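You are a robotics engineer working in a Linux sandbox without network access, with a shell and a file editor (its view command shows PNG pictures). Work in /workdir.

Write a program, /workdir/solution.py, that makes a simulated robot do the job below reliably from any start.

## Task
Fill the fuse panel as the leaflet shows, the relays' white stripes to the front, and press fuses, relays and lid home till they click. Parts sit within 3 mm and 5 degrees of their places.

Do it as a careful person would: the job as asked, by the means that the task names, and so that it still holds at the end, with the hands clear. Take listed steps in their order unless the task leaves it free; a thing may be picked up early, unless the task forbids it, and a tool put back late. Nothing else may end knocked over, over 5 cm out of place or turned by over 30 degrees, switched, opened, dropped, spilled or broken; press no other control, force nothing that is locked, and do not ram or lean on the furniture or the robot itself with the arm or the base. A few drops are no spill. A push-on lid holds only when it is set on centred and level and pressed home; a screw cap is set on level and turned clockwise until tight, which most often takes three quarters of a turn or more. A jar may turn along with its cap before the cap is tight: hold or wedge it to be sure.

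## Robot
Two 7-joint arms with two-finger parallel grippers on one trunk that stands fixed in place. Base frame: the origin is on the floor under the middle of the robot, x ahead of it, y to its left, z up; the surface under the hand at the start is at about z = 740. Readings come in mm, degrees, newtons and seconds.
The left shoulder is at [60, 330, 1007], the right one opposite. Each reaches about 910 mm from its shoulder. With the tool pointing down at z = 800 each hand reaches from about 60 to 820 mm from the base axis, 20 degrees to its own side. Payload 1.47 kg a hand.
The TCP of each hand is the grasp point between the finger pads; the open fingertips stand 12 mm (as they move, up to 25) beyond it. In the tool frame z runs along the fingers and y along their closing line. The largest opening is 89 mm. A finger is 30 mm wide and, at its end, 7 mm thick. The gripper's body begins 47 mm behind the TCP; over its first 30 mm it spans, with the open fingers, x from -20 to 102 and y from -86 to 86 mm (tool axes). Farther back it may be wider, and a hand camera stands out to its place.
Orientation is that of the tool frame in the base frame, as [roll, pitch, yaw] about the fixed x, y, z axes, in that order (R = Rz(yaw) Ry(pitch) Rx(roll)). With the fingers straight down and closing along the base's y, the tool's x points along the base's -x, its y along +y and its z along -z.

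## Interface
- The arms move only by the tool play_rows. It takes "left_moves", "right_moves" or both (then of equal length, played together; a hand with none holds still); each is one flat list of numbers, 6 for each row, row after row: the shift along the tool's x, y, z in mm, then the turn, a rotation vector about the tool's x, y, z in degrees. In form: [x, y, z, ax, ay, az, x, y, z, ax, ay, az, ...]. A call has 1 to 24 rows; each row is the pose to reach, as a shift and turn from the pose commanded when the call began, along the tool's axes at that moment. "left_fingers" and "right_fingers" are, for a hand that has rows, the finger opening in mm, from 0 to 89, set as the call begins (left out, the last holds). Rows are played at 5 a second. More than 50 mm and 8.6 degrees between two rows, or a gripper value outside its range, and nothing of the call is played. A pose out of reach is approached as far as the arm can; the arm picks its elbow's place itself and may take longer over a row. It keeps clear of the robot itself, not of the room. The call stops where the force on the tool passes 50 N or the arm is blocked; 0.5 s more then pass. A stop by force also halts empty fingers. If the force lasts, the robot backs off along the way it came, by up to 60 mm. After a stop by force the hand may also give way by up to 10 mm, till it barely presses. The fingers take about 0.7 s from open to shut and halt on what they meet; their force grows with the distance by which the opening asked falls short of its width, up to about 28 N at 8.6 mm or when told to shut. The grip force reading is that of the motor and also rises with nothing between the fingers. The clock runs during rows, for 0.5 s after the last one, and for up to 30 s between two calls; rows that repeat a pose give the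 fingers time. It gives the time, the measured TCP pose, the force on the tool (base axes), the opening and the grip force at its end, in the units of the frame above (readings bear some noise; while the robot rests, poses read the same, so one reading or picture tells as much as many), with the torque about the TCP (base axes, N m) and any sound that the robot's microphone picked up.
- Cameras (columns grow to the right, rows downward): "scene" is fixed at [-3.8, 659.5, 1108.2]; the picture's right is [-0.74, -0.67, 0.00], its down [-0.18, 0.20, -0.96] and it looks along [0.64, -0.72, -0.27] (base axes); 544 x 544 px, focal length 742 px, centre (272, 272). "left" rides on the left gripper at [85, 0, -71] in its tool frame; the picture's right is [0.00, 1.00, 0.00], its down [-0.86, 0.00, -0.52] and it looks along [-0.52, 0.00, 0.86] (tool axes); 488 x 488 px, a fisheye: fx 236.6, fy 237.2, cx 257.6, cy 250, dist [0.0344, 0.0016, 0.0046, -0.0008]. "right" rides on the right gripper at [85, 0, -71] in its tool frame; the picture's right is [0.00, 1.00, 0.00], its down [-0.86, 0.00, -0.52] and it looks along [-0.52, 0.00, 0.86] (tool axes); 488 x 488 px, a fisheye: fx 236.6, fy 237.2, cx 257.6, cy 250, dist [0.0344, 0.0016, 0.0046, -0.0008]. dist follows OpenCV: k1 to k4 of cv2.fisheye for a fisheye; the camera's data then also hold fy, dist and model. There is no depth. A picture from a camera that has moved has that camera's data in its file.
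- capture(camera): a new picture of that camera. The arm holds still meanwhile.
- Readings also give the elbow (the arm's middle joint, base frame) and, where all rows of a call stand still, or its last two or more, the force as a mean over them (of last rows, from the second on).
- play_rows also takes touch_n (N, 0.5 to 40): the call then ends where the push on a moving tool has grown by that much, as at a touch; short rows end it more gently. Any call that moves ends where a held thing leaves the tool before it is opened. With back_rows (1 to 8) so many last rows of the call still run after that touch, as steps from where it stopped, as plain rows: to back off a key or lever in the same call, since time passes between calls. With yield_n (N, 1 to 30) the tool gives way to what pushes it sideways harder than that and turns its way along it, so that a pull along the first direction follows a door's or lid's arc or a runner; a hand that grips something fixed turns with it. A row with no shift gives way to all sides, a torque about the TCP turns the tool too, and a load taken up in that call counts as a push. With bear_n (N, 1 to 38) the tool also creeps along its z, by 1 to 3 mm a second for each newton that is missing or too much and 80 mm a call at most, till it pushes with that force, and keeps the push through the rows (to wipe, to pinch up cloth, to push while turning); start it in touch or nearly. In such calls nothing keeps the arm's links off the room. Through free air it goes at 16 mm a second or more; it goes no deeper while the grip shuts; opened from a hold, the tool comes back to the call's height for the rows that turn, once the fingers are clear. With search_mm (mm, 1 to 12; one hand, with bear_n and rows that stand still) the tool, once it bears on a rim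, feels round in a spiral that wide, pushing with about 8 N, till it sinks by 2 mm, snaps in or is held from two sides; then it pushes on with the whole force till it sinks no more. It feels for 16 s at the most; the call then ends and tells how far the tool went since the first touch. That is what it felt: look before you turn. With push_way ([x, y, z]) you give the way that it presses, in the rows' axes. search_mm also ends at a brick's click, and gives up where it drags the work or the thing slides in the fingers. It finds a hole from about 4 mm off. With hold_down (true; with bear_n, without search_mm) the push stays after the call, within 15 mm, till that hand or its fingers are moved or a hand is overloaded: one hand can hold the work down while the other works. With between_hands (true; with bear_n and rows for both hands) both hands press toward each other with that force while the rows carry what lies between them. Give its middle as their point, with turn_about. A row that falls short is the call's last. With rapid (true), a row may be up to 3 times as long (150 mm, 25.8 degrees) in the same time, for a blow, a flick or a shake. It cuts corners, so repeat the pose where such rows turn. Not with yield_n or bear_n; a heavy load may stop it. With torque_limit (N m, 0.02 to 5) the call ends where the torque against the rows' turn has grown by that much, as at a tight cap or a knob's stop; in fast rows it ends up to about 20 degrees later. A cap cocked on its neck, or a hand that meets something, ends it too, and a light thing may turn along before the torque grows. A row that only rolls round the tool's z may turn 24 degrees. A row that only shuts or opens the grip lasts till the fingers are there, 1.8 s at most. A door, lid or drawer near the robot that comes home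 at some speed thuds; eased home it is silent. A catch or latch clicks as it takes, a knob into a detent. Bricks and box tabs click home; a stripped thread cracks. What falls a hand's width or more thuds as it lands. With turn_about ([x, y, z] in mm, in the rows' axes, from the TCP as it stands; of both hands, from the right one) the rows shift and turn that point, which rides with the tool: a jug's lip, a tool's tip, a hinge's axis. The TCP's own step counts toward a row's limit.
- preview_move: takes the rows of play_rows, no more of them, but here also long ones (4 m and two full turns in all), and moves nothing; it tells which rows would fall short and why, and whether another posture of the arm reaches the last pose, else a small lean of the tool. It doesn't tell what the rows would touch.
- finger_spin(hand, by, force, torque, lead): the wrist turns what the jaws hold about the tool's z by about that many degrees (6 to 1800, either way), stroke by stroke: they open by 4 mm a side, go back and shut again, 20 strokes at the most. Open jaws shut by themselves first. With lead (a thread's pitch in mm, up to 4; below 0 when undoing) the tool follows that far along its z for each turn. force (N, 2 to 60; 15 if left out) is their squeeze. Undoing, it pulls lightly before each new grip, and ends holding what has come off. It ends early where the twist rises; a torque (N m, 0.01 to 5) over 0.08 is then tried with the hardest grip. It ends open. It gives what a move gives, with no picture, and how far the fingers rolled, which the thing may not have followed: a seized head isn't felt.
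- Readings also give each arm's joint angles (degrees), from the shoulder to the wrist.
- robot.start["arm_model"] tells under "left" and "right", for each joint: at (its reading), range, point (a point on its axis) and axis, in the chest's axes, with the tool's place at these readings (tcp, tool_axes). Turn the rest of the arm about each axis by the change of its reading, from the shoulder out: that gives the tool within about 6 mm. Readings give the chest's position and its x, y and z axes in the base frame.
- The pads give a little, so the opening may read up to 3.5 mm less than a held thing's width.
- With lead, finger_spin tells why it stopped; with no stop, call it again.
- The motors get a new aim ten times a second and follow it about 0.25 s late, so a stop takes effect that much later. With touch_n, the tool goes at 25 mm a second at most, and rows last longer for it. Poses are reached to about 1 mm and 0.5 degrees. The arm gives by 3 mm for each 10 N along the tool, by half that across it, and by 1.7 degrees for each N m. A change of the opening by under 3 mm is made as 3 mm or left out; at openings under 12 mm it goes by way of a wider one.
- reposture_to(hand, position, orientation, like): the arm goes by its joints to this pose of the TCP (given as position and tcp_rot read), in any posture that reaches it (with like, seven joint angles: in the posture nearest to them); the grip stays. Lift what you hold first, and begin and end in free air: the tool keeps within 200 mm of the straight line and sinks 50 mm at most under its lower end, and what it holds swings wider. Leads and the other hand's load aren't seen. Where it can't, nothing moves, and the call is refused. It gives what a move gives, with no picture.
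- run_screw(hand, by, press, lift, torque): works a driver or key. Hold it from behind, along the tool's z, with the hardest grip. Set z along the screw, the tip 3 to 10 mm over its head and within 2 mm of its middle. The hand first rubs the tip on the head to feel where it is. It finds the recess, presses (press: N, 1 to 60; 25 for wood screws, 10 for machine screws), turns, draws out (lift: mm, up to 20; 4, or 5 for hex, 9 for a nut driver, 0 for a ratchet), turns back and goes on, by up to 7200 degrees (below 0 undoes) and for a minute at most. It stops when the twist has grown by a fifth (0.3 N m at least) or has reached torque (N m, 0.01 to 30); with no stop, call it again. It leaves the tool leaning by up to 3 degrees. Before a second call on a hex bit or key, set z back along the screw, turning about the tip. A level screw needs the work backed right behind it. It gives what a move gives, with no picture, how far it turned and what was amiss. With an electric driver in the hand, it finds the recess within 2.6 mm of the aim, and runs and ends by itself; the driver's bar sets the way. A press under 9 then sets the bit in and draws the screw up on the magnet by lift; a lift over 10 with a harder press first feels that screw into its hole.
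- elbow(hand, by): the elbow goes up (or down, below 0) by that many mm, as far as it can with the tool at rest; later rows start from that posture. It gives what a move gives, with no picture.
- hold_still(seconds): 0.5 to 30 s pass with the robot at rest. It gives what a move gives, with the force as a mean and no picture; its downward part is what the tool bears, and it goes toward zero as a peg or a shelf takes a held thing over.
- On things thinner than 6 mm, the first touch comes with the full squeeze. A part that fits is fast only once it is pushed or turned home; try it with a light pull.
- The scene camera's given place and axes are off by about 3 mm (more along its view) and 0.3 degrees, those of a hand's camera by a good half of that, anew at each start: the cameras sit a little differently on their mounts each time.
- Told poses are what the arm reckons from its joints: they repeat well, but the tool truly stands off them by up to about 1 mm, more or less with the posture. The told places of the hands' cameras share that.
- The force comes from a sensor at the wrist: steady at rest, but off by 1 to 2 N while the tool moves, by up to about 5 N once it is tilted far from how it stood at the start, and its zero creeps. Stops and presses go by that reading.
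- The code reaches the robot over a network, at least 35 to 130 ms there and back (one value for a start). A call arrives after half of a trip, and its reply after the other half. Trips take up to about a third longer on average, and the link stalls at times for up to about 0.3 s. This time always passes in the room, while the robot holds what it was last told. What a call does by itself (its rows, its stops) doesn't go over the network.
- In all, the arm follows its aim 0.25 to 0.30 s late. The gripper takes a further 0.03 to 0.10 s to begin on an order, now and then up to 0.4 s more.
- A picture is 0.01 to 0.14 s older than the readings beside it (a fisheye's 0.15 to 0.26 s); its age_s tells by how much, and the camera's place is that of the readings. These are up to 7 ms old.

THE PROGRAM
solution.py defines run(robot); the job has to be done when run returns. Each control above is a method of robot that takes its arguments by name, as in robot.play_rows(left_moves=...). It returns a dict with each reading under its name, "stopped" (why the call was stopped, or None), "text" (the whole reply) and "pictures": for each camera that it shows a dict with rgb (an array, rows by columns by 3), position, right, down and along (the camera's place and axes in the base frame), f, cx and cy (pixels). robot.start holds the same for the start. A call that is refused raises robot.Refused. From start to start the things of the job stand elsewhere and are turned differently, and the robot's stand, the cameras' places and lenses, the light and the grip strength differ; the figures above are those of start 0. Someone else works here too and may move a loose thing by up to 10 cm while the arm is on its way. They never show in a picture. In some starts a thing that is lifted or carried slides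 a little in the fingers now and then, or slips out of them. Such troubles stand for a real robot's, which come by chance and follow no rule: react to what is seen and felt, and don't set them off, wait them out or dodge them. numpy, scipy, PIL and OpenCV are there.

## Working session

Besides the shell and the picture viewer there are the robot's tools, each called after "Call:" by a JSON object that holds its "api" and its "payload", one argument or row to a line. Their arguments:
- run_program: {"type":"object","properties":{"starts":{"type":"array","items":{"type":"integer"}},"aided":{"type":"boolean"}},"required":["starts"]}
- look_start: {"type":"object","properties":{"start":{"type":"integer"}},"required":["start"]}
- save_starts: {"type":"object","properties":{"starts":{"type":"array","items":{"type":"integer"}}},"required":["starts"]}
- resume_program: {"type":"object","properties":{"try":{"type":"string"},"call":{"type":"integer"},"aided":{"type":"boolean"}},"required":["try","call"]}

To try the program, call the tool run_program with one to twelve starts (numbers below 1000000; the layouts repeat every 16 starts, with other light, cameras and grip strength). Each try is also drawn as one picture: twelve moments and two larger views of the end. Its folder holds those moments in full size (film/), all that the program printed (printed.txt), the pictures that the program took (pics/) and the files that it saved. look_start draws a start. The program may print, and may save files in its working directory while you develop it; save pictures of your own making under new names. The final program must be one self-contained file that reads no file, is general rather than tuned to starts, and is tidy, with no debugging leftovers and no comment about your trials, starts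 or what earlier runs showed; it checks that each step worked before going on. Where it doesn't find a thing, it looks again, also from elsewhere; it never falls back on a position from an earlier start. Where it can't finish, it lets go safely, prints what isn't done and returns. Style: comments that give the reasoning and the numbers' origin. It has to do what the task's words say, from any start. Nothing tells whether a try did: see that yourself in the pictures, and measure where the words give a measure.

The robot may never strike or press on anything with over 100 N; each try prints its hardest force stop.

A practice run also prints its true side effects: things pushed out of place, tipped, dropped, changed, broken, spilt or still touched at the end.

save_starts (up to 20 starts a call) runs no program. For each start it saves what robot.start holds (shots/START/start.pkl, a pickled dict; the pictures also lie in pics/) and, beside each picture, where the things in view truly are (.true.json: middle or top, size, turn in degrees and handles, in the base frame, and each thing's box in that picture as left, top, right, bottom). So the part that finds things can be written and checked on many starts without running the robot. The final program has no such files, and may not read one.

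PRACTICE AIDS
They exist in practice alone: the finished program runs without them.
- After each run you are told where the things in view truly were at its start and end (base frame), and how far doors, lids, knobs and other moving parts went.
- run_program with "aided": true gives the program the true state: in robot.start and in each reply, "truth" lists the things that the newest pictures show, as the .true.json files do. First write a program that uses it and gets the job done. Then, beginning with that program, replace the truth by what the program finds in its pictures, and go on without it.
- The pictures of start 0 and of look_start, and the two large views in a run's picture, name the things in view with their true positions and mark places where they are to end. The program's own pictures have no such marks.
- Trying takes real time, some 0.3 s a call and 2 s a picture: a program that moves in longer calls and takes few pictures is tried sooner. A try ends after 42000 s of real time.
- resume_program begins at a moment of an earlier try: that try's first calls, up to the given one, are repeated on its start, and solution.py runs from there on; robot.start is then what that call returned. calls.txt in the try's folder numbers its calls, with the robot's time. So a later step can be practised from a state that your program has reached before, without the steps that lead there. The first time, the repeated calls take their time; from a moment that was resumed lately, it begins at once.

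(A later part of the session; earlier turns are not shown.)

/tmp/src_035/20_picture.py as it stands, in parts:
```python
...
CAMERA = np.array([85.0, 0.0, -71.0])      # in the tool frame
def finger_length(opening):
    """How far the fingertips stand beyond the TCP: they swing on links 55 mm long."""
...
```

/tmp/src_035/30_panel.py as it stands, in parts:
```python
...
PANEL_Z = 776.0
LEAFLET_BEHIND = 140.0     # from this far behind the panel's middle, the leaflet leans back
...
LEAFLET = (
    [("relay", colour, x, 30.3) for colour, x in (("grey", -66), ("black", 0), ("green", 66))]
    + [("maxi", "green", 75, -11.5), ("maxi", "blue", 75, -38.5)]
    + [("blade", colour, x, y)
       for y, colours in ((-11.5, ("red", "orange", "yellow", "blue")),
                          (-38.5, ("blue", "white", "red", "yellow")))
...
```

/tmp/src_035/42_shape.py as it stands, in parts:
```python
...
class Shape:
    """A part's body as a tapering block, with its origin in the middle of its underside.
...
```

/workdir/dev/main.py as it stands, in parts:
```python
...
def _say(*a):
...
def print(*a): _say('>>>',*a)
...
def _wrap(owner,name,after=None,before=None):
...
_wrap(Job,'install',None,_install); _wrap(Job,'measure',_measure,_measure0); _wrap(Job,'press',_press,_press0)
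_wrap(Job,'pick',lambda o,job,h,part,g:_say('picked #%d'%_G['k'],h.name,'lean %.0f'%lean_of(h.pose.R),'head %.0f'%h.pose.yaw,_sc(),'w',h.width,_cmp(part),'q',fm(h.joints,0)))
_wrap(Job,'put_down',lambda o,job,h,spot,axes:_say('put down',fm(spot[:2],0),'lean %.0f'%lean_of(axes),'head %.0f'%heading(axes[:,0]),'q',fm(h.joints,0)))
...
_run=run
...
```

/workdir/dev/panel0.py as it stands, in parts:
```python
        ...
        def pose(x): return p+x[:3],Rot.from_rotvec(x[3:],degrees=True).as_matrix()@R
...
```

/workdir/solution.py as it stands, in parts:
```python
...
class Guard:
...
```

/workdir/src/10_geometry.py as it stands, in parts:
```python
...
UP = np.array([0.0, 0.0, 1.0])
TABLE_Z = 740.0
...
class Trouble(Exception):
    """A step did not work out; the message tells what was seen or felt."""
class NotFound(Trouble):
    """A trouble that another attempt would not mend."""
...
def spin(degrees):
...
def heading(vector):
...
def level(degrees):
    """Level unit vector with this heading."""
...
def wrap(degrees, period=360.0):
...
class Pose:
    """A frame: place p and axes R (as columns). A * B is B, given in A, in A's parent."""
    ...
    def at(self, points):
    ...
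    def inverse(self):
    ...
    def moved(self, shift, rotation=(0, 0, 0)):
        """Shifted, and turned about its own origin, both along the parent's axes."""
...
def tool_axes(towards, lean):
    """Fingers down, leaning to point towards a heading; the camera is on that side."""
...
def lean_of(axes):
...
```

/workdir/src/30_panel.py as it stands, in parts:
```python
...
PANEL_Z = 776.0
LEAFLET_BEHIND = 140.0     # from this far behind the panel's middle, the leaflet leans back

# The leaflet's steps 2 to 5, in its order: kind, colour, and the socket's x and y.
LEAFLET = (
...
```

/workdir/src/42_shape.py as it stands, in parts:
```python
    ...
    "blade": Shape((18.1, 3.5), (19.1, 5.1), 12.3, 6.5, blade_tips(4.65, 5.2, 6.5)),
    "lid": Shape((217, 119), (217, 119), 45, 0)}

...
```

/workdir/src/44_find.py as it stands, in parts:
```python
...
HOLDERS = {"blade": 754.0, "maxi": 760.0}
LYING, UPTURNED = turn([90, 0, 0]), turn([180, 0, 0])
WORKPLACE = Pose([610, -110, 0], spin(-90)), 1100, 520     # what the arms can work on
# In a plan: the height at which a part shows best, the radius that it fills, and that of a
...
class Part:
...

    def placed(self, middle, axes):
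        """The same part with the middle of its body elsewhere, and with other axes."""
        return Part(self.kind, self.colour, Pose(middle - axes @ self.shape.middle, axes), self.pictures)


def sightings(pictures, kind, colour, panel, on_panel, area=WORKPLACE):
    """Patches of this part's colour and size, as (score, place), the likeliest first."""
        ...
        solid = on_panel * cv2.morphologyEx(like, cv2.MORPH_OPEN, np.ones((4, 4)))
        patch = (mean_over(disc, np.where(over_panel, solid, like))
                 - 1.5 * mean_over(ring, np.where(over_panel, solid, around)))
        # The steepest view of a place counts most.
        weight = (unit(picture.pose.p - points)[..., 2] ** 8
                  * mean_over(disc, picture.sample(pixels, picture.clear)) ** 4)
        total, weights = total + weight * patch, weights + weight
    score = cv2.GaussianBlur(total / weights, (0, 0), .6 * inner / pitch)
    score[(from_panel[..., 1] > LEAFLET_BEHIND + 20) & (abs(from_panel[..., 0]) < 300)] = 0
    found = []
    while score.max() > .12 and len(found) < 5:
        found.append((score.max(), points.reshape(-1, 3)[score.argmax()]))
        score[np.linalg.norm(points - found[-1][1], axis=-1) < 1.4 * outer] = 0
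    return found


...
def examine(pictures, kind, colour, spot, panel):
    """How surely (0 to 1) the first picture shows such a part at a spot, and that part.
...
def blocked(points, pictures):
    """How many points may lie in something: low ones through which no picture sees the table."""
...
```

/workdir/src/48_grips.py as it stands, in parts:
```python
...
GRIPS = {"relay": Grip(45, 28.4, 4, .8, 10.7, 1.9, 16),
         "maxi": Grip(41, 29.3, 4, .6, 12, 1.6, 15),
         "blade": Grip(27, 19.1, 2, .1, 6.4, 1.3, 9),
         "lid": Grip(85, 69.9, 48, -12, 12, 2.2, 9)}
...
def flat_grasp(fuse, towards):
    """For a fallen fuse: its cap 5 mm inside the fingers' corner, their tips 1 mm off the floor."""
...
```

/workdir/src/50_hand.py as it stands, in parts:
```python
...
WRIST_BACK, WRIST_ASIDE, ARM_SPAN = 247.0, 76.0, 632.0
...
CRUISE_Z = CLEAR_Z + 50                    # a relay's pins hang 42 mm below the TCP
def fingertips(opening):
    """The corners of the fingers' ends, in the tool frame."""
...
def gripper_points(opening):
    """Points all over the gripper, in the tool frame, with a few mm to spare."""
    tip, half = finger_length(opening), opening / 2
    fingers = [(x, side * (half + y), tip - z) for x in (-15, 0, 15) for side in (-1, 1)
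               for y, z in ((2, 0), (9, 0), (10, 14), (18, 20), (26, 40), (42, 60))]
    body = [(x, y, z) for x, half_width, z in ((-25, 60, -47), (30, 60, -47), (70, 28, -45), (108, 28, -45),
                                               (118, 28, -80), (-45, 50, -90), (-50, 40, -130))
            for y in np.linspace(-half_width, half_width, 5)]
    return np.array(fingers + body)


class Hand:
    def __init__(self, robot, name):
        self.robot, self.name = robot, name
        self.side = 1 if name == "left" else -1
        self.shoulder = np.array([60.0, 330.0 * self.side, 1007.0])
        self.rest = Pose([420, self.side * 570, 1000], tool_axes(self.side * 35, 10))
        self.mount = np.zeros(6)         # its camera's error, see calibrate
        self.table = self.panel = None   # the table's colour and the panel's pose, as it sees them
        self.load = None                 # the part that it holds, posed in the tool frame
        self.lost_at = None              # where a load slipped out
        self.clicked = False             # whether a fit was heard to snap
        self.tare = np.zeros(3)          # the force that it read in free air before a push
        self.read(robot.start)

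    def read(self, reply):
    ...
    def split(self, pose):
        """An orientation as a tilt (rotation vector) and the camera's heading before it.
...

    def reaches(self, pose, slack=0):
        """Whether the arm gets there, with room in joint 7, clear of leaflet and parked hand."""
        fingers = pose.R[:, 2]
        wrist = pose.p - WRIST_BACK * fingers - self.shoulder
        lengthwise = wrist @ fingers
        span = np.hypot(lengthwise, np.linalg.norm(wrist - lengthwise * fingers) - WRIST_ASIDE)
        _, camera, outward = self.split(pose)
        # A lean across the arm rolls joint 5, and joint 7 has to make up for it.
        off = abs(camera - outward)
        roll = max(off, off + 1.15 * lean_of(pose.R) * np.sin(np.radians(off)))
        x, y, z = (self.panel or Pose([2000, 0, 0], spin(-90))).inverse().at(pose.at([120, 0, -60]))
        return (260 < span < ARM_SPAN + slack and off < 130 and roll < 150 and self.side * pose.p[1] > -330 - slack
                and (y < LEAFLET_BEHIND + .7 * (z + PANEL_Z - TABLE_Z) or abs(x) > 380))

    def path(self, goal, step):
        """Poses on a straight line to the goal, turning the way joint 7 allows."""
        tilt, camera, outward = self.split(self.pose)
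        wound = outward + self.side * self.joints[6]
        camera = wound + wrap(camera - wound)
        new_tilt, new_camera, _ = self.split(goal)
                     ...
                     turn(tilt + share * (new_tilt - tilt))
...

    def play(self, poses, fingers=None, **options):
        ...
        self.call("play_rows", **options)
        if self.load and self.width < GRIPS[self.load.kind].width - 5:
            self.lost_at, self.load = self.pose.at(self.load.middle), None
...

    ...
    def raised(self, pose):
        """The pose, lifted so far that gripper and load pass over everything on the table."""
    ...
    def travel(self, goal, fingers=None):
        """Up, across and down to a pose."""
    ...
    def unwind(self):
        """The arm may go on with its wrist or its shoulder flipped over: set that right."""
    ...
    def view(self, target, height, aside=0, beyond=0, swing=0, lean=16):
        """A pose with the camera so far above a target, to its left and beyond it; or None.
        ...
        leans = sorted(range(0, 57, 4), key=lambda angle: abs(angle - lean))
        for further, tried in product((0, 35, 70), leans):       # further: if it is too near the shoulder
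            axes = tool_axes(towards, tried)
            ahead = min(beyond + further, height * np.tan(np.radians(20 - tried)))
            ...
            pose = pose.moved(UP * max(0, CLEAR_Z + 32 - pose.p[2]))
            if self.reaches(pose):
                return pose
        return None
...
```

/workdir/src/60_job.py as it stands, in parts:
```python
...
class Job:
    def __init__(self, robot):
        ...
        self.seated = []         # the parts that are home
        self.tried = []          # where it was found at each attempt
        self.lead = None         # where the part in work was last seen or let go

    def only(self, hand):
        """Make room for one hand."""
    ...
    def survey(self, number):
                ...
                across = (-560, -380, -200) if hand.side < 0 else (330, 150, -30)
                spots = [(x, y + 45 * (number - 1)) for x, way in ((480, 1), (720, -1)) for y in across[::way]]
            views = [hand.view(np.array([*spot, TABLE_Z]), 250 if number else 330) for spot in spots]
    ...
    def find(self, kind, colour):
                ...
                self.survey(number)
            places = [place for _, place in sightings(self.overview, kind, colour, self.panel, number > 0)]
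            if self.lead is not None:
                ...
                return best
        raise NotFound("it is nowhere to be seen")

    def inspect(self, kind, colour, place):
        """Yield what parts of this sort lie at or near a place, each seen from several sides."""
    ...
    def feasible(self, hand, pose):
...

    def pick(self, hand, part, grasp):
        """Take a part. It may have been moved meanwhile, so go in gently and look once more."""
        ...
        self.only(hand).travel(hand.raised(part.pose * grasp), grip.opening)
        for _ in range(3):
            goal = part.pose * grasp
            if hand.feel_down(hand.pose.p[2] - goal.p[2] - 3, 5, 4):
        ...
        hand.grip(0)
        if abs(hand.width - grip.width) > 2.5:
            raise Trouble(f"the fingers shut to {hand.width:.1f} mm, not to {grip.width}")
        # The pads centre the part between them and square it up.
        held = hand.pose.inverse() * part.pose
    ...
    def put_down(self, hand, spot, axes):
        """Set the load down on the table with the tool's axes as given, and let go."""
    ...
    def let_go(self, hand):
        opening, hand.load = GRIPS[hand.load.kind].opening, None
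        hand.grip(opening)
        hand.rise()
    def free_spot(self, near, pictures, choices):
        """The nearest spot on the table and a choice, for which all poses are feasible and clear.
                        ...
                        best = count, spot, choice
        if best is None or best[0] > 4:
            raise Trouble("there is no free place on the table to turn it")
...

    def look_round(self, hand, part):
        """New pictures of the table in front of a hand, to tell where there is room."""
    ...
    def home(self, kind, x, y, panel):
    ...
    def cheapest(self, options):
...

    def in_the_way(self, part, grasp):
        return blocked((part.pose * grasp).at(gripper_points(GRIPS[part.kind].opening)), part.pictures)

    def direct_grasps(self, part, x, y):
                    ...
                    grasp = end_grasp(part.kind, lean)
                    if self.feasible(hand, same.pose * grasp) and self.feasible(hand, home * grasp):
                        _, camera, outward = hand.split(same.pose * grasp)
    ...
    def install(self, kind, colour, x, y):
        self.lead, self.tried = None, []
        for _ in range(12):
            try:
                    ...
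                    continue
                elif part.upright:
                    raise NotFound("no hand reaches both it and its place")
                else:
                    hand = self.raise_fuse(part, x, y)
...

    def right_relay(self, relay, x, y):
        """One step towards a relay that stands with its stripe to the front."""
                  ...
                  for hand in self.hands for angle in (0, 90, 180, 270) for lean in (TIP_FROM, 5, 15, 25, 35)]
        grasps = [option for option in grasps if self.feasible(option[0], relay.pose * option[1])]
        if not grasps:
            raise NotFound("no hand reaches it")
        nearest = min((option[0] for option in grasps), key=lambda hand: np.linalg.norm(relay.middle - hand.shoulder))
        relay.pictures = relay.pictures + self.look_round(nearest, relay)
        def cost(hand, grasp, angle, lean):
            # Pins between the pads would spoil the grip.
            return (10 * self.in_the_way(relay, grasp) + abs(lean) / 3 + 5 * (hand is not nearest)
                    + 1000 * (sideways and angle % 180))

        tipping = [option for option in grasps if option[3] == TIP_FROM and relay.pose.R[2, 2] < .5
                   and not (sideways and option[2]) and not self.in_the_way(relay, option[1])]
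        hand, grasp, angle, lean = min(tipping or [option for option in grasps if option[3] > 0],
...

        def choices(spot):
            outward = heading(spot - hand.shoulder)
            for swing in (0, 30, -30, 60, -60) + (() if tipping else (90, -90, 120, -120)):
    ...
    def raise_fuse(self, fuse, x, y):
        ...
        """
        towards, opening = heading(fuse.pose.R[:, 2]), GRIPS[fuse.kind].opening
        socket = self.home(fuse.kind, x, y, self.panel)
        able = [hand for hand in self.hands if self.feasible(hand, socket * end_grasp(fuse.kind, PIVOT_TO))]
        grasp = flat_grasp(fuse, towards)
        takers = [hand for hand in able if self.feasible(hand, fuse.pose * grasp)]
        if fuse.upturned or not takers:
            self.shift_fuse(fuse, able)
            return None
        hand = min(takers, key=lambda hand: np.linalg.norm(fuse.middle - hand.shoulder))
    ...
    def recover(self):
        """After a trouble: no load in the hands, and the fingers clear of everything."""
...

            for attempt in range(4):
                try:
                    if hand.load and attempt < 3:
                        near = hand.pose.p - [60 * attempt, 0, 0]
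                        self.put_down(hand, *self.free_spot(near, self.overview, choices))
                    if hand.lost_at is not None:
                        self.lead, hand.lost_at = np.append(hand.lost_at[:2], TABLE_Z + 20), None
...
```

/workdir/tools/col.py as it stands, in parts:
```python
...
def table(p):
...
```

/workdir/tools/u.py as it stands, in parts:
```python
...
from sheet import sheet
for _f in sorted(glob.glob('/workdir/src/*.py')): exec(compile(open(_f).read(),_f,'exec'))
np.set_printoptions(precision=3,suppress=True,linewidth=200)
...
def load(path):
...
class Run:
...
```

View /tmp/o.png

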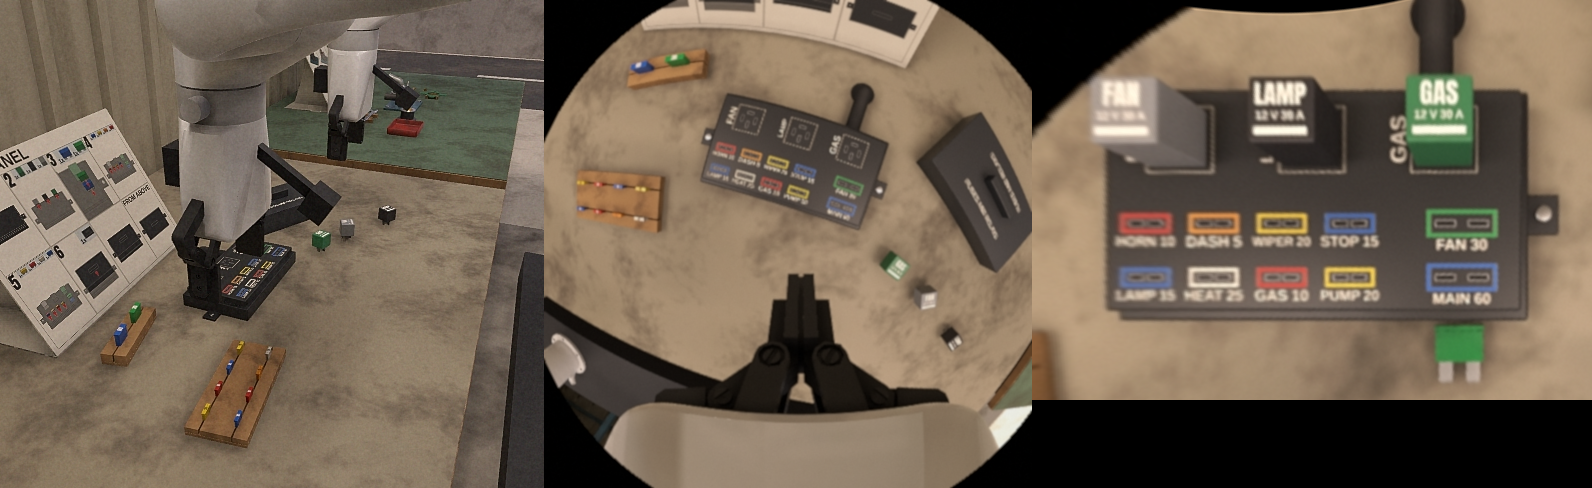

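```bash
cd /workdir && cp -r src /tmp/src_036 && cat > /tmp/ed.py <<'EOF'
def sub(path, old, new):
    path='/workdir/src/'+path
    s=open(path).read(); assert s.count(old)==1,(path,old,s.count(old)); open(path,'w').write(s.replace(old,new))
def between(path, first, last, new):
    path='/workdir/src/'+path
    s=open(path).read(); a=s.index(first); b=s.index(last,a); open(path,'w').write(s[:a]+new+s[b:])
GE,PI,PA,CO,SH,FI,GR,HA,JO='10_geometry.py 20_picture.py 30_panel.py 40_colour.py 42_shape.py 44_find.py 48_grips.py 50_hand.py 60_job.py'.split()
EOF
python3 - <<'EOF'
exec(open('/tmp/ed.py').read())
sub(PA,'''leaflet leans back
''','''leaflet leans back
LEAFLET_HALF = 290.0       # it stands before the robot's middle, and ends within this of it
''')
sub(SH,'''    "lid": Shape((217, 119), (217, 119), 45, 0)}''','''    "lid": Shape((217, 119), (217, 119), 45, 0),
    "panel": Shape((217, 119), (217, 119), PANEL_Z - TABLE_Z - 1.5, 0)}      # fingers may rest on it''')
sub(FI,'Pose([610, -110, 0], spin(-90)), 1100, 520','Pose([575, -110, 0], spin(-90)), 1140, 610')
sub(FI,'(abs(from_panel[..., 0]) < 300)] = 0','(abs(points[..., 1]) < LEAFLET_HALF)] = 0')
sub(FI,'''    def placed(self''','''    def contains(self, points):
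        shape = self.shape
        local = self.pose.inverse().at(points) - shape.middle
        return (2 * abs(local) < [shape.width, shape.depth, shape.height]).all(-1)

    def placed(self''')
open('/workdir/src/'+GR,'a').write('''

def rough_grasps(part):
    """Grasps from all round, good only for shifting a part, as (awkwardness, grasp, opening).

    Pads that meet it askew turn it square as they shut. Upright fingers may take it by
    either end of their width; leaning ones have only their lowest corner.
    """
    heights, hull = part.pose.at(part.shape.corners)[:, 2], part.hull(0)
    centre = np.append(hull.mean(0)[:2], max(heights.min() + 1, heights.max() - 14))
    in_slot = part.upright and part.kind in HOLDERS
    for angle in range(0, 360, 90 if in_slot else 15):
        towards = part.pose.yaw + 90 + angle
        span = np.ptp(hull @ level(towards + 90))
        for lean, back in ((0, 3), (0, 15), (0, 27), (20, 3), (40, 3)):
            axes = tool_axes(towards, lean)
            tool = Pose(centre - back * level(towards) - axes @ [-15, 0, finger_length(span)], axes)
            awkwardness = (abs(wrap(angle, 90)) + abs(wrap(angle, 180)) / 6 + lean / 2) / 5 + (back != 15)
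            yield awkwardness, part.pose.inverse() * tool, span + 8
''')
sub(HA,'''for x in (-15, 0, 15) for side in (-1, 1)
               for y, z in ((2, 0)''','''for x in range(-15, 16, 5) for side in (-1, 1)
               for y, z in ((2, 0)''')
between(HA,'    def reaches(','    def path(','''    def reaches(self, pose, least=150, slack=0):
        """Whether the arm gets there, with room in joint 7, clear of leaflet and parked hand.

        least is the span to which the arm may fold; under 260 its elbow has to swing aside.
        """
        fingers = pose.R[:, 2]
        wrist = pose.p - WRIST_BACK * fingers - self.shoulder
        lengthwise = wrist @ fingers
        span = np.hypot(lengthwise, np.linalg.norm(wrist - lengthwise * fingers) - WRIST_ASIDE)
        _, camera, outward = self.split(pose)
        # A lean across the arm rolls joint 5, and joint 7 has to make up for it.
        off = abs(camera - outward)
        roll = max(off, off + 1.15 * lean_of(pose.R) * np.sin(np.radians(off)))
        nose = pose.at([120, 0, -60])            # the camera's far end
        behind = self.panel.inverse().at(nose)[1] if self.panel else 0
        return (least < span < ARM_SPAN + slack and off < 130 and roll < 150
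                and self.side * pose.p[1] > -330 - slack
                and (behind < LEAFLET_BEHIND + .7 * (nose[2] - TABLE_Z) or abs(nose[1]) > LEAFLET_HALF))

''')
sub(HA,'''        for further, tried in product((0, 35, 70), leans):       # further: if it is too near the shoulder
''','''        for least, further, tried in product((260, 150), (0, 35, 70), leans):    # for what is near the shoulder
''')
sub(HA,'''            if self.reaches(pose):
                return pose''','''            if self.reaches(pose, least):
                return pose''')
sub(HA,'''        self.lost_at = None  ''','''        self.least_width = 0             # with the fingers nearer than this, the load is gone
        self.lost_at = None  ''')
sub(HA,'self.width < GRIPS[self.load.kind].width - 5:','self.width < self.least_width:')

sub(JO,'''        self.tried = []          # where it was found at each attempt
''','''        self.failed = []         # the fingertips' places in attempts to take the part in work
''')
sub(JO,'for x, way in ((480, 1), (720, -1))','for x, way in ((360, 1), (520, -1), (720, 1))')
between(JO,'            places = [place for _, place in sightings(self.overview','        raise NotFound("it is nowhere','''            places = [] if self.lead is None else [self.lead]
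            if number or not places:
                places += [place for _, place in sightings(self.overview, kind, colour, self.panel, number > 0)]
            best, least = None, .5 - .12 * number
            for sure, part in (found for place in places for found in self.inspect(kind, colour, place)):
                # What could not be taken time and again is perhaps something else: it has to wait.
                tries = sum(np.linalg.norm(tips.mean(0) - part.middle) < 30 for tips in self.failed)
                if sure > least and tries < number + (10 if sure > .9 else 2):
                    best, least = part, sure
                if least > .7:
                    break
            if best:
                self.lead = best.middle
                return best
''')
between(JO,'    def pick(','        for _ in range(3):\n            goal','''    def hindrance(self, part, grasp, opening):
        """10 for each point of the gripper in the panel or what it holds, 5 for each like attempt that failed."""
        tool = part.pose * grasp
        points, tips = tool.at(gripper_points(opening)), tool.at(fingertips(opening))
        solids = self.seated + [Part("panel", "black", self.panel.moved(UP * (TABLE_Z - PANEL_Z)))]
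        return (10 * sum(solid.contains(points).sum() for solid in solids)
                + 5 * sum(np.linalg.norm(tips[:, None] - earlier, axis=-1).min(1).max() < 9
                          for earlier in self.failed))

    def can_take(self, hand, part, grasp):
        return self.feasible(hand, part.pose * grasp) and self.hindrance(part, grasp, GRIPS[part.kind].opening) < 10

    def pick(self, hand, part, grasp, rough_opening=None):
        """Take a part. It may have been moved meanwhile, so go in gently and look once more."""
        grip = GRIPS[part.kind]
        opening = rough_opening or grip.opening
        self.failed.append((part.pose * grasp).at(fingertips(opening)))
        self.only(hand).travel(hand.raised(part.pose * grasp), opening)
''')
sub(JO,'''        if abs(hand.width - grip.width) > 2.5:
            raise Trouble(f"the fingers shut to {hand.width:.1f} mm, not to {grip.width}")
''','''        if hand.width < 2.5 if rough_opening else abs(hand.width - grip.width) > 2.5:
            raise Trouble(f"the fingers shut to {hand.width:.1f} mm")
        hand.least_width, self.failed = 2 if rough_opening else grip.width - 5, []
''')
sub(JO,'''        opening, hand.load = GRIPS[hand.load.kind].opening, None
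''','''        opening, hand.load = max(GRIPS[hand.load.kind].opening, hand.width + 7), None
''')
sub(JO,'''    def look_round(self''','''    def set_aside(self, hand, near, pictures):
        """Set the load down in the open, just as it is held."""
        def choices(spot):
            axes = tool_axes(heading(spot - hand.shoulder), np.clip(lean_of(hand.pose.R), 0, 55))
            yield axes, [(hand, Pose(spot + 30 * UP, axes), hand.width + 12)]

        self.put_down(hand, *self.free_spot(near, pictures, choices))

    def look_round(self''')
sub(JO,'''                        near = hand.pose.p - [60 * attempt, 0, 0]
                        self.put_down(hand, *self.free_spot(near, self.overview, choices))
''','''                        self.set_aside(hand, hand.pose.p - [60 * attempt, 0, 0], self.overview)
''')
between(JO,'''            def choices(spot):
                axes = tool_axes(heading(spot - hand.shoulder), np.clip''','            for attempt in range(4):','')
sub(JO,'''    def in_the_way(self, part, grasp):
        return blocked((part.pose * grasp).at(gripper_points(GRIPS[part.kind].opening)), part.pictures)
''','''    def in_the_way(self, part, grasp, opening):
        """How many points of the gripper beside the panel lie where the pictures show no table."""
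        points = (part.pose * grasp).at(gripper_points(opening))
        return blocked(points[(abs(self.panel.inverse().at(points)[:, :2]) > [108, 59]).any(1)], part.pictures)
''')
sub(JO,'if self.feasible(hand, same.pose * grasp) and self.feasible(hand, home * grasp):','if self.feasible(hand, home * grasp) and self.can_take(hand, same, grasp):')
sub(JO,'''        self.lead, self.tried = None, []
        for _ in range(12):''','''        self.lead, self.failed = None, []
        for _ in range(20):''')
sub(JO,'''                elif part.upright:
                    raise NotFound("no hand reaches both it and its place")
''','''                elif kind == "lid":
                    self.failed = []
                    raise Trouble("no hand can take it to its place")
                elif part.upright:
                    self.free_up(part)
                    continue
''')
sub(JO,'''    def right_relay(self''','''    def free_up(self, part):
        """Bring a part into the open, when it lies too close to something or too far for its proper grasp."""
        best = self.cheapest(
            (3 * self.hindrance(part, grasp, opening) + self.in_the_way(part, grasp, opening) + awkwardness
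             + np.linalg.norm(part.middle - hand.shoulder) / 200, hand, grasp, opening)
            for awkwardness, grasp, opening in rough_grasps(part)
            for hand in self.hands if self.feasible(hand, part.pose * grasp))
        if not best:
            raise NotFound("no hand reaches it")
        hand, grasp, opening = best
        pictures = self.look_round(hand, part)
        self.pick(hand, part, grasp, opening)
        self.set_aside(hand, part.middle, pictures)
        hand.unwind()

    def right_relay(self''')
sub(JO,'''        grasps = [option for option in grasps if self.feasible(option[0], relay.pose * option[1])]
        if not grasps:
            raise NotFound("no hand reaches it")
''','''        # Pins between the pads would spoil the grip.
        grasps = [(hand, grasp, angle, lean) for hand, grasp, angle, lean in grasps
                  if not (sideways and angle % 180) and self.can_take(hand, relay, grasp)]
        if not any(lean > 0 for *_, lean in grasps):
            return self.free_up(relay)
''')
sub(JO,'''            # Pins between the pads would spoil the grip.
            return (10 * self.in_the_way(relay, grasp) + abs(lean) / 3 + 5 * (hand is not nearest)
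                    + 1000 * (sideways and angle % 180))
''','''            return 5 * self.in_the_way(relay, grasp, opening) + abs(lean) / 3 + 5 * (hand is not nearest)
''')
sub(JO,'not self.in_the_way(relay, option[1])]','not self.in_the_way(relay, option[1], opening)]')
sub(JO,'takers = [hand for hand in able if self.feasible(hand, fuse.pose * grasp)]','takers = [hand for hand in able if self.can_take(hand, fuse, grasp)]')
sub(JO,'''if self.feasible(hand, fuse.pose * grasp)]
        if not grasps:
            raise NotFound("no hand reaches it")
''','''if self.can_take(hand, fuse, grasp)]
        if not grasps:
            return self.free_up(fuse)
''')
sub(JO,'if best is None or best[0] > 4:','if best is None or best[0] > 8:')
sub(JO,'''        towards, opening = heading(fuse.pose.R[:, 2]), GRIPS[fuse.kind].opening
''','''        towards = heading(fuse.pose.R[:, 2])
''')
EOF
sed -i 's/lambda o,job,h,part,g:_say/lambda o,job,h,part,g,*a:_say/' dev/main.py
cat >> dev/main.py <<'EOF'
_wrap(Job,'free_up',None,lambda job,part:_say('free_up'))
_wrap(Job,'shift_fuse',None,lambda job,*a:_say('shift_fuse'))
EOF
cat > dev/stress.py <<'EOF'

# ---- stress: let go of each part once somewhere on its way
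_rng=np.random.default_rng(); _DROP={}
_seat=Job.seat
def _seat2(job,hand,x,y,doubt):
    step=_G['step']
    if step[0]!='lid' and not _DROP.get(step):
        _DROP[step]=True; load=hand.load; u=_rng.random()
        porch=job.porch(hand,(x,y)); hover=(job.home(load.kind,x,y,hand.panel)*load.pose.inverse()).moved(UP*(GRIPS[load.kind].entry+14))
        here=hand.raised(hand.pose); top=hand.raised(hover)
        if u<.5: how='approach'; goal=Pose(porch.p+_rng.uniform(.35,1)*(top.p-porch.p),porch.R)
        elif u<.62: how='hover'; goal=hover
        elif u<.74: how='lift'; goal=hand.pose.moved(UP*_rng.uniform(0,30))
        elif u<.9: how='carry'; P=hand.path(porch,20); goal=hand.raised(P[_rng.integers(max(1,len(P)//2))])
        else: how='near'; goal=Pose([_rng.uniform(320,390),hand.side*_rng.uniform(100,420),CRUISE_Z],tool_axes(0,5))
        try: hand.travel(goal)
        except Trouble as t: _say('drop move failed',t); raise
        hand.lost_at=hand.pose.at(load.middle); hand.load=None
        hand.grip(hand.width+5); hand.grip(0)
        raise Trouble('DROP '+how)
    return _seat(job,hand,x,y,doubt)
Job.seat=_seat2
_inst3=Job.install
def _install3(job,*step):
    try: _inst3(job,*step)
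    except Trouble as t: _say('>>> GAVE UP',step,t); job.recover()
Job.install=_install3
def run(robot):
    _G['r']=Guard(robot,7000,7000); t0=time.time()
    try: _run(_G['r'])
    except BaseException: _say(traceback.format_exc()[-700:]); raise
    finally: _say('end real %.0f'%(time.time()-t0),'pictures',_G.get('k'),'step',_G.get('step'))
EOF
cat dev/main.py dev/stress.py > /tmp/stress_all.py && ./mk.sh /tmp/stress_all.py && python3 -m pyflakes solution.py 2>/dev/null | head; cat > /tmp/t.py <<'EOF'
exec(open('/workdir/tools/u.py').read())
import time
class Rob: start=pickle.load(open('/workdir/shots/8/start.pkl','rb'))
for n,ks,kind,colour,spot in (('036_start104',(35,36,37),'maxi','green',(564,-204,765)),):
    R=Run(n); P=[R[k] for k in ks]; pn=Pose(*P[0].e['panel'])
    job=Job(Rob); job.panel=pn
    for h in job.hands: h.panel=pn
    job.seated=[Part(k,c,job.home(k,x,y,pn)) for k,c,x,y in LEAFLET[:3]]
    sure,part=examine(P,kind,colour,np.array(spot,float),pn); print(sure,part.middle,part.pose.R[:,2])
    for a in (0,180): print(a,job.hindrance(part,flat_grasp(part,heading(part.pose.R[:,2])+a),41))
    t=time.time()
    O=sorted((round(3*job.hindrance(part,g,o)+job.in_the_way(part,g,o)+aw,1),round(aw,1),h.name,round((part.pose*g).yaw),round(lean_of((part.pose*g).R)),tuple((part.pose*g).p.round()),round(o)) for aw,g,o in rough_grasps(part) for h in job.hands if job.feasible(h,part.pose*g))
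    print(time.time()-t,len(O)); [print(o[:5],np.array(o[5]),o[6]) for o in O[:4]]
h=job.hands[0]
for x in (300,324,360,420):
    v=h.view(np.array([x,-350,760.]),180); print(x,v and (v.at(CAMERA).round(),round(lean_of(v.R))), h.view(np.array([x,-350,760.]),165,-80) is not None)
EOF
python3 /tmp/t.py
```

```text
1.0 [ 562.837 -203.078  742.848] [1.    0.016 0.   ]
0 280
180 280
0.06426358222961426 98
(np.float64(0.0), 0.0, 'right', 1, 0) [ 557. -203.  764.] 37
(np.float64(1.0), 1.0, 'right', 1, 0) [ 545. -203.  764.] 37
(np.float64(4.5), 4.5, 'right', -14, 0) [ 545. -200.  764.] 45
(np.float64(4.5), 4.5, 'right', 16, 0) [ 545. -206.  764.] 45
300 (array([ 335., -353.,  940.]), 0) True
324 (array([ 324., -350.,  940.]), 0) True
360 (array([ 360., -350.,  940.]), 4) True
420 (array([ 485., -354.,  940.]), 0) True
```

Call:
{"api": "run_program", "payload": {
  "starts": [200,201,202,203,204,205,206,207],
  "aided": true
}}

```text
start 200: the program ran to its end; ended at 3269 s after 2647 calls; force stops 1, the hardest at 50 N; side effects: none; picture: runs/038_start200/film.png
truly, at the start (base frame, mm): grey relay middle [517.0, -383.0, 759.0], turned -66.0 degrees; black relay middle [455.0, -486.0, 759.0], turned -122.0 degrees; green relay middle [549.0, -308.0, 759.0], turned -107.0 degrees; green maxi fuse middle [736.0, 68.0, 764.0], turned -76.0 degrees; blue maxi fuse middle [721.0, 126.0, 764.0], turned -76.0 degrees; red blade fuse middle [535.0, 163.0, 757.0], turned -83.0 degrees; orange blade fuse middle [497.0, 112.0, 757.0], turned -83.0 degrees; yellow blade fuse middle [546.0, 72.0, 757.0], turned -83.0 degrees; blue blade fuse middle [485.0, 204.0, 757.0], turned -83.0 degrees; blue blade fuse middle [541.0, 118.0, 757.0], turned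 -83.0 degrees; white blade fuse middle [503.0, 67.0, 757.0], turned -83.0 degrees; red blade fuse middle [491.0, 158.0, 757.0], turned -83.0 degrees; yellow blade fuse middle [529.0, 209.0, 757.0], turned -83.0 degrees; panel lid middle [699.0, -419.0, 772.0], turned -119.0 degrees; long fuse holder middle [516.0, 138.0, 747.0], turned -83.0 degrees; short fuse holder middle [728.0, 97.0, 750.0], turned -76.0 degrees
truly, at the end (base frame, mm): grey relay middle [543.0, -126.0, 754.0], turned 10.0 degrees; red blade fuse middle [601.0, -115.0, 779.0], turned -90.0 degrees; orange blade fuse middle [628.0, -81.0, 779.0], turned 90.0 degrees; yellow blade fuse middle [601.0, -149.0, 779.0], turned 90.0 degrees; blue blade fuse middle [601.0, -47.0, 779.0], turned 90.0 degrees; white blade fuse middle [601.0, -81.0, 779.0], turned -90.0 degrees; red blade fuse middle [628.0, -47.0, 779.0], turned -90.0 degrees; panel lid middle [640.0, -130.0, 796.0], turned -90.0 degrees

start 201: the program crashed; ended at 8260 s after 6660 calls; force stops 4, the hardest at 64 N; side effects: fb fuse is still touched; picture: runs/038_start201/film.png
truly, at the start (base frame, mm): grey relay middle [523.0, -346.0, 754.0], turned 27.0 degrees; black relay middle [608.0, -476.0, 754.0], turned -123.0 degrees; green relay middle [637.0, -342.0, 754.0], turned 85.0 degrees; green maxi fuse middle [742.0, 162.0, 764.0], turned -89.0 degrees; blue maxi fuse middle [740.0, 222.0, 764.0], turned -89.0 degrees; red blade fuse middle [647.0, 152.0, 757.0], turned -121.0 degrees; orange blade fuse middle [585.0, 135.0, 757.0], turned -121.0 degrees; yellow blade fuse middle [599.0, 73.0, 757.0], turned -121.0 degrees; blue blade fuse middle [633.0, 214.0, 757.0], turned -121.0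 degrees; blue blade fuse middle [623.0, 112.0, 757.0], turned -121.0 degrees; white blade fuse middle [562.0, 96.0, 757.0], turned -121.0 degrees; red blade fuse middle [609.0, 175.0, 757.0], turned -121.0 degrees; yellow blade fuse middle [671.0, 191.0, 757.0], turned -121.0 degrees; panel lid middle [768.0, -441.0, 772.0], turned -106.0 degrees; long fuse holder middle [616.0, 143.0, 747.0], turned -121.0 degrees; short fuse holder middle [741.0, 192.0, 750.0], turned -89.0 degrees
truly, at the end (base frame, mm): 
budget spent

start 202: the program ran to its end; ended at 5218 s after 3971 calls; force stops 1, the hardest at 50 N; side effects: none; picture: runs/038_start202/film.png
truly, at the start (base frame, mm): grey relay middle [537.0, -191.0, 754.0], turned 135.0 degrees; black relay middle [600.0, -285.0, 759.0], turned -85.0 degrees; green relay middle [463.0, -126.0, 759.0], turned -74.0 degrees; green maxi fuse middle [702.0, 239.0, 764.0], turned -52.0 degrees; blue maxi fuse middle [664.0, 286.0, 764.0], turned -52.0 degrees; red blade fuse middle [571.0, 176.0, 757.0], turned -81.0 degrees; orange blade fuse middle [535.0, 123.0, 757.0], turned -81.0 degrees; yellow blade fuse middle [586.0, 85.0, 757.0], turned -81.0 degrees; blue blade fuse middle [520.0, 214.0, 757.0], turned -81.0 degrees; blue blade fuse middle [578.0, 130.0, 757.0], turned -81.0 degrees; white blade fuse middle [542.0, 78.0, 757.0], turned -81.0 degrees; red blade fuse middle [527.0, 168.0, 757.0], turned -81.0 degrees; yellow blade fuse middle [563.0, 221.0, 757.0], turned -81.0 degrees; panel lid middle [716.0, -285.0, 772.0], turned -77.0 degrees; long fuse holder middle [553.0, 149.0, 747.0], turned -81.0 degrees; short fuse holder middle [683.0, 262.0, 750.0], turned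 -52.0 degrees
truly, at the end (base frame, mm): grey relay middle [720.0, 36.0, 785.0], turned -89.0 degrees; black relay middle [719.0, -30.0, 785.0], turned -90.0 degrees; green relay middle [720.0, -96.0, 784.0], turned -90.0 degrees; green maxi fuse middle [678.0, -105.0, 781.0], turned -90.0 degrees; blue maxi fuse middle [651.0, -105.0, 782.0], turned 90.0 degrees; red blade fuse middle [651.0, -15.0, 779.0], turned -90.0 degrees; orange blade fuse middle [678.0, 19.0, 779.0], turned 90.0 degrees; yellow blade fuse middle [651.0, -49.0, 779.0], turned -90.0 degrees; blue blade fuse middle [651.0, 53.0, 779.0], turned -90.0 degrees; blue blade fuse middle [533.0, -51.0, 743.0], turned 120.0 degrees; white blade fuse middle [651.0, 19.0, 779.0], turned -90.0 degrees; red blade fuse middle [678.0, 53.0, 779.0], turned -90.0 degrees; yellow blade fuse middle [678.0, -15.0, 780.0], turned -90.0 degrees; panel lid middle [690.0, -30.0, 796.0], turned -90.0 degrees

start 203: the program crashed; ended at 7885 s after 6480 calls; force stops 0; side effects: none; picture: runs/038_start203/film.png
truly, at the start (base frame, mm): grey relay middle [417.0, -325.0, 759.0], turned -74.0 degrees; black relay middle [478.0, -399.0, 759.0], turned -117.0 degrees; green relay middle [507.0, -283.0, 759.0], turned -87.0 degrees; green maxi fuse middle [722.0, 99.0, 764.0], turned -87.0 degrees; blue maxi fuse middle [719.0, 159.0, 764.0], turned -87.0 degrees; red blade fuse middle [494.0, 144.0, 757.0], turned -62.0 degrees; orange blade fuse middle [478.0, 83.0, 757.0], turned -62.0 degrees; yellow blade fuse middle [538.0, 63.0, 757.0], turned -62.0 degrees; blue blade fuse middle [434.0, 164.0, 757.0], turned -62.0 degrees; blue blade fuse middle [516.0, 104.0, 757.0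], turned -62.0 degrees; white blade fuse middle [500.0, 42.0, 757.0], turned -62.0 degrees; red blade fuse middle [456.0, 123.0, 757.0], turned -62.0 degrees; yellow blade fuse middle [473.0, 185.0, 757.0], turned -62.0 degrees; panel lid middle [692.0, -354.0, 772.0], turned -82.0 degrees; long fuse holder middle [486.0, 114.0, 747.0], turned -62.0 degrees; short fuse holder middle [721.0, 129.0, 750.0], turned -87.0 degrees
truly, at the end (base frame, mm): grey relay middle [422.0, -375.0, 754.0], turned -94.0 degrees; black relay middle [670.0, -80.0, 784.0], turned -90.0 degrees; green relay middle [670.0, -146.0, 784.0], turned -90.0 degrees; green maxi fuse middle [572.0, -140.0, 755.0], turned -124.0 degrees; blue maxi fuse middle [601.0, -155.0, 781.0], turned 90.0 degrees; red blade fuse middle [495.0, 144.0, 757.0], turned -62.0 degrees; orange blade fuse middle [573.0, -30.0, 749.0], turned -92.0 degrees; yellow blade fuse middle [538.0, 63.0, 757.0], turned -62.0 degrees; blue blade fuse middle [431.0, 169.0, 757.0], turned -62.0 degrees; blue blade fuse middle [517.0, 103.0, 757.0], turned -62.0 degrees; white blade fuse middle [500.0, 42.0, 757.0], turned -62.0 degrees; red blade fuse middle [628.0, 3.0, 779.0], turned -90.0 degrees; yellow blade fuse middle [473.0, 185.0, 757.0], turned -62.0 degrees; panel lid middle [692.0, -356.0, 772.0], turned -83.0 degrees; leaflet middle [891.0, -13.0, 873.0], turned -89.0 degrees; short fuse holder middle [721.0, 129.0, 750.0], turned -87.0 degrees
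budget spent

start 204: the program crashed; ended at 8364 s after 7000 calls; force stops 2, the hardest at 109 N; side effects: none; picture: runs/038_start204/film.png
truly, at the start (base frame, mm): grey relay middle [537.0, -422.0, 759.0], turned -85.0 degrees; black relay middle [593.0, -501.0, 759.0], turned -56.0 degrees; green relay middle [496.0, -337.0, 759.0], turned -105.0 degrees; blue maxi fuse middle [794.0, 90.0, 764.0], turned -69.0 degrees; red blade fuse middle [615.0, 110.0, 757.0], turned -114.0 degrees; orange blade fuse middle [556.0, 86.0, 757.0], turned -114.0 degrees; yellow blade fuse middle [578.0, 26.0, 757.0], turned -114.0 degrees; blue blade fuse middle [594.0, 170.0, 757.0], turned -114.0 degrees; blue blade fuse middle [596.0, 68.0, 757.0], turned -114.0 degrees; white blade fuse middle [538.0, 44.0, 757.0], turned -114.0 degrees; red blade fuse middle [575.0, 128.0, 757.0], turned -114.0 degrees; yellow blade fuse middle [634.0, 152.0, 757.0], turned -114.0 degrees; panel lid middle [748.0, -508.0, 772.0], turned -69.0 degrees; long fuse holder middle [586.0, 98.0, 747.0], turned -114.0 degrees; short fuse holder middle [805.0, 62.0, 750.0], turned -69.0 degrees
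truly, at the end (base frame, mm): grey relay middle [605.0, -218.0, 754.0], turned -87.0 degrees; black relay middle [720.0, -180.0, 784.0], turned -90.0 degrees; green relay middle [720.0, -246.0, 784.0], turned -90.0 degrees; green maxi fuse middle [678.0, -255.0, 781.0], turned -90.0 degrees; blue maxi fuse middle [622.0, -254.0, 757.0], turned -90.0 degrees; red blade fuse middle [615.0, 110.0, 757.0], turned -114.0 degrees; orange blade fuse middle [556.0, 86.0, 757.0], turned -114.0 degrees; yellow blade fuse middle [578.0, 26.0, 757.0], turned -114.0 degrees; blue blade fuse middle [594.0, 170.0, 757.0], turned -114.0 degrees; blue blade fuse middle [596.0, 68.0, 757.0], turned -114.0 degrees; white blade fuse middle [538.0, 44.0, 757.0], turned -114.0 degrees; red blade fuse middle [575.0, 128.0, 757.0], turned -114.0 degrees; yellow blade fuse middle [634.0, 152.0, 757.0], turned -114.0 degrees; panel lid middle [748.0, -508.0, 772.0], turned -69.0 degrees; long fuse holder middle [586.0, 98.0, 747.0], turned -114.0 degrees; short fuse holder middle [805.0, 62.0, 750.0], turned -69.0 degrees
budget spent

start 205: the program crashed; ended at 8084 s after 7000 calls; force stops 12, the hardest at 66 N; side effects: fb maxi is still touched; picture: runs/038_start205/film.png
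truly, at the start (base frame, mm): grey relay middle [533.0, -329.0, 759.0], turned -71.0 degrees; black relay middle [408.0, -395.0, 759.0], turned -118.0 degrees; green relay middle [481.0, -193.0, 754.0], turned -115.0 degrees; green maxi fuse middle [729.0, 169.0, 764.0], turned -63.0 degrees; blue maxi fuse middle [702.0, 223.0, 764.0], turned -63.0 degrees; red blade fuse middle [595.0, 189.0, 757.0], turned -97.0 degrees; orange blade fuse middle [546.0, 149.0, 757.0], turned -97.0 degrees; yellow blade fuse middle [584.0, 98.0, 757.0], turned -97.0 degrees; blue blade fuse middle [557.0, 240.0, 757.0], turned -97.0 degrees; blue blade fuse middle [589.0, 144.0, 757.0], turned -97.0 degrees; white blade fuse middle [540.0, 104.0, 757.0], turned -97.0 degrees; red blade fuse middle [551.0, 195.0, 757.0], turned -97.0 degrees; yellow blade fuse middle [601.0, 235.0, 757.0], turned -97.0 degrees; panel lid middle [761.0, -362.0, 772.0], turned -34.0 degrees; long fuse holder middle [570.0, 169.0, 747.0], turned -97.0 degrees; short fuse holder middle [716.0, 196.0, 750.0], turned -63.0 degrees
truly, at the end (base frame, mm): grey relay middle [670.0, -14.0, 784.0], turned -90.0 degrees; black relay middle [628.0, -36.0, 790.0], turned 175.0 degrees; green relay middle [670.0, -146.0, 784.0], turned -91.0 degrees; green maxi fuse middle [612.0, -155.0, 821.0], turned -90.0 degrees; blue maxi fuse middle [702.0, 223.0, 764.0], turned -63.0 degrees; red blade fuse middle [595.0, 189.0, 757.0], turned -97.0 degrees; orange blade fuse middle [546.0, 149.0, 757.0], turned -97.0 degrees; yellow blade fuse middle [584.0, 98.0, 757.0], turned -97.0 degrees; blue blade fuse middle [557.0, 240.0, 757.0], turned -97.0 degrees; blue blade fuse middle [589.0, 144.0, 757.0],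 turned -97.0 degrees; white blade fuse middle [540.0, 104.0, 757.0], turned -97.0 degrees; red blade fuse middle [551.0, 195.0, 757.0], turned -97.0 degrees; yellow blade fuse middle [601.0, 235.0, 757.0], turned -97.0 degrees; panel lid middle [761.0, -362.0, 772.0], turned -34.0 degrees; long fuse holder middle [570.0, 169.0, 747.0], turned -97.0 degrees; short fuse holder middle [716.0, 196.0, 750.0], turned -63.0 degrees
budget spent

start 206: the program crashed; ended at 8683 s after 6951 calls; force stops 0; side effects: none; picture: runs/038_start206/film.png
truly, at the start (base frame, mm): grey relay middle [476.0, -195.0, 759.0], turned -85.0 degrees; black relay middle [468.0, -337.0, 759.0], turned -85.0 degrees; green relay middle [502.0, -258.0, 754.0], turned 161.0 degrees; green maxi fuse middle [685.0, 164.0, 764.0], turned -74.0 degrees; blue maxi fuse middle [669.0, 222.0, 764.0], turned -74.0 degrees; red blade fuse middle [597.0, 282.0, 757.0], turned -87.0 degrees; orange blade fuse middle [555.0, 233.0, 757.0], turned -87.0 degrees; yellow blade fuse middle [601.0, 190.0, 757.0], turned -87.0 degrees; blue blade fuse middle [550.0, 325.0, 757.0], turned -87.0 degrees; blue blade fuse middle [599.0, 236.0, 757.0], turned -87.0 degrees; white blade fuse middle [557.0, 188.0, 757.0], turned -87.0 degrees; red blade fuse middle [553.0, 279.0, 757.0], turned -87.0 degrees; yellow blade fuse middle [594.0, 328.0, 757.0], turned -87.0 degrees; panel lid middle [686.0, -327.0, 772.0], turned -104.0 degrees; long fuse holder middle [576.0, 258.0, 747.0], turned -87.0 degrees; short fuse holder middle [677.0, 193.0, 750.0], turned -74.0 degrees
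truly, at the end (base frame, mm): grey relay middle [670.0, 36.0, 784.0], turned -90.0 degrees; black relay middle [670.0, -30.0, 784.0], turned -90.0 degrees; green relay middle [670.0, -96.0, 784.0], turned -90.0 degrees; green maxi fuse middle [499.0, 90.0, 755.0], turned 151.0 degrees; blue maxi fuse middle [570.0, -72.0, 755.0], turned -96.0 degrees; red blade fuse middle [597.0, 282.0, 757.0], turned -87.0 degrees; orange blade fuse middle [555.0, 233.0, 757.0], turned -87.0 degrees; yellow blade fuse middle [601.0, 190.0, 757.0], turned -87.0 degrees; blue blade fuse middle [550.0, 333.0, 757.0], turned -89.0 degrees; blue blade fuse middle [599.0, 236.0, 757.0], turned -87.0 degrees; white blade fuse middle [557.0, 188.0, 757.0], turned -87.0 degrees; red blade fuse middle [553.0, 279.0, 757.0], turned -87.0 degrees; yellow blade fuse middle [594.0, 328.0, 757.0], turned -87.0 degrees; panel lid middle [686.0, -327.0, 772.0], turned -104.0 degrees; long fuse holder middle [576.0, 258.0, 747.0], turned -87.0 degrees; short fuse holder middle [677.0, 193.0, 750.0], turned -74.0 degrees
budget spent

start 207: the program crashed; ended at 7489 s after 6331 calls; force stops 0; side effects: fb fuse is still touched; picture: runs/038_start207/film.png
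truly, at the start (base frame, mm): grey relay middle [570.0, -304.0, 759.0], turned -102.0 degrees; black relay middle [602.0, -366.0, 759.0], turned -124.0 degrees; green relay middle [525.0, -219.0, 759.0], turned -100.0 degrees; green maxi fuse middle [762.0, 171.0, 764.0], turned -79.0 degrees; blue maxi fuse middle [750.0, 229.0, 764.0], turned -79.0 degrees; red blade fuse middle [649.0, 276.0, 757.0], turned -112.0 degrees; orange blade fuse middle [590.0, 250.0, 757.0], turned -112.0 degrees; yellow blade fuse middle [614.0, 191.0, 757.0], turned -112.0 degrees; blue blade fuse middle [625.0, 335.0, 757.0], turned -112.0 degrees; blue blade fuse middle [631.0, 233.0, 757.0], turned -112.0 degrees; white blade fuse middle [573.0, 207.0, 757.0], turned -112.0 degrees; red blade fuse middle [608.0, 293.0, 757.0], turned -112.0 degrees; panel lid middle [716.0, -316.0, 772.0], turned -91.0 degrees; long fuse holder middle [620.0, 263.0, 747.0], turned -112.0 degrees
truly, at the end (base frame, mm): grey relay middle [523.0, -358.0, 754.0], turned -88.0 degrees; black relay middle [720.0, -30.0, 785.0], turned -90.0 degrees; green relay middle [720.0, -96.0, 784.0], turned -90.0 degrees; green maxi fuse middle [678.0, -105.0, 781.0], turned 90.0 degrees; blue maxi fuse middle [651.0, -105.0, 781.0], turned 90.0 degrees; red blade fuse middle [678.0, 53.0, 779.0], turned -90.0 degrees; orange blade fuse middle [678.0, 19.0, 779.0], turned -90.0 degrees; yellow blade fuse middle [678.0, -15.0, 779.0], turned -90.0 degrees; blue blade fuse middle [651.0, 53.0, 779.0], turned -90.0 degrees; blue blade fuse middle [678.0, -49.0, 779.0], turned -90.0 degrees; white blade fuse middle [651.0, 19.0, 779.0], turned 90.0 degrees; red blade fuse middle [743.0, -30.0, 805.0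], turned -90.0 degrees; yellow blade fuse middle [666.0, 319.0, 757.0], turned -112.0 degrees; panel lid middle [716.0, -316.0, 772.0], turned -91.0 degrees; leaflet middle [955.0, -109.0, 873.0], turned -75.0 degrees; short fuse holder middle [756.0, 200.0, 750.0], turned -79.0 degrees
budget spent
```

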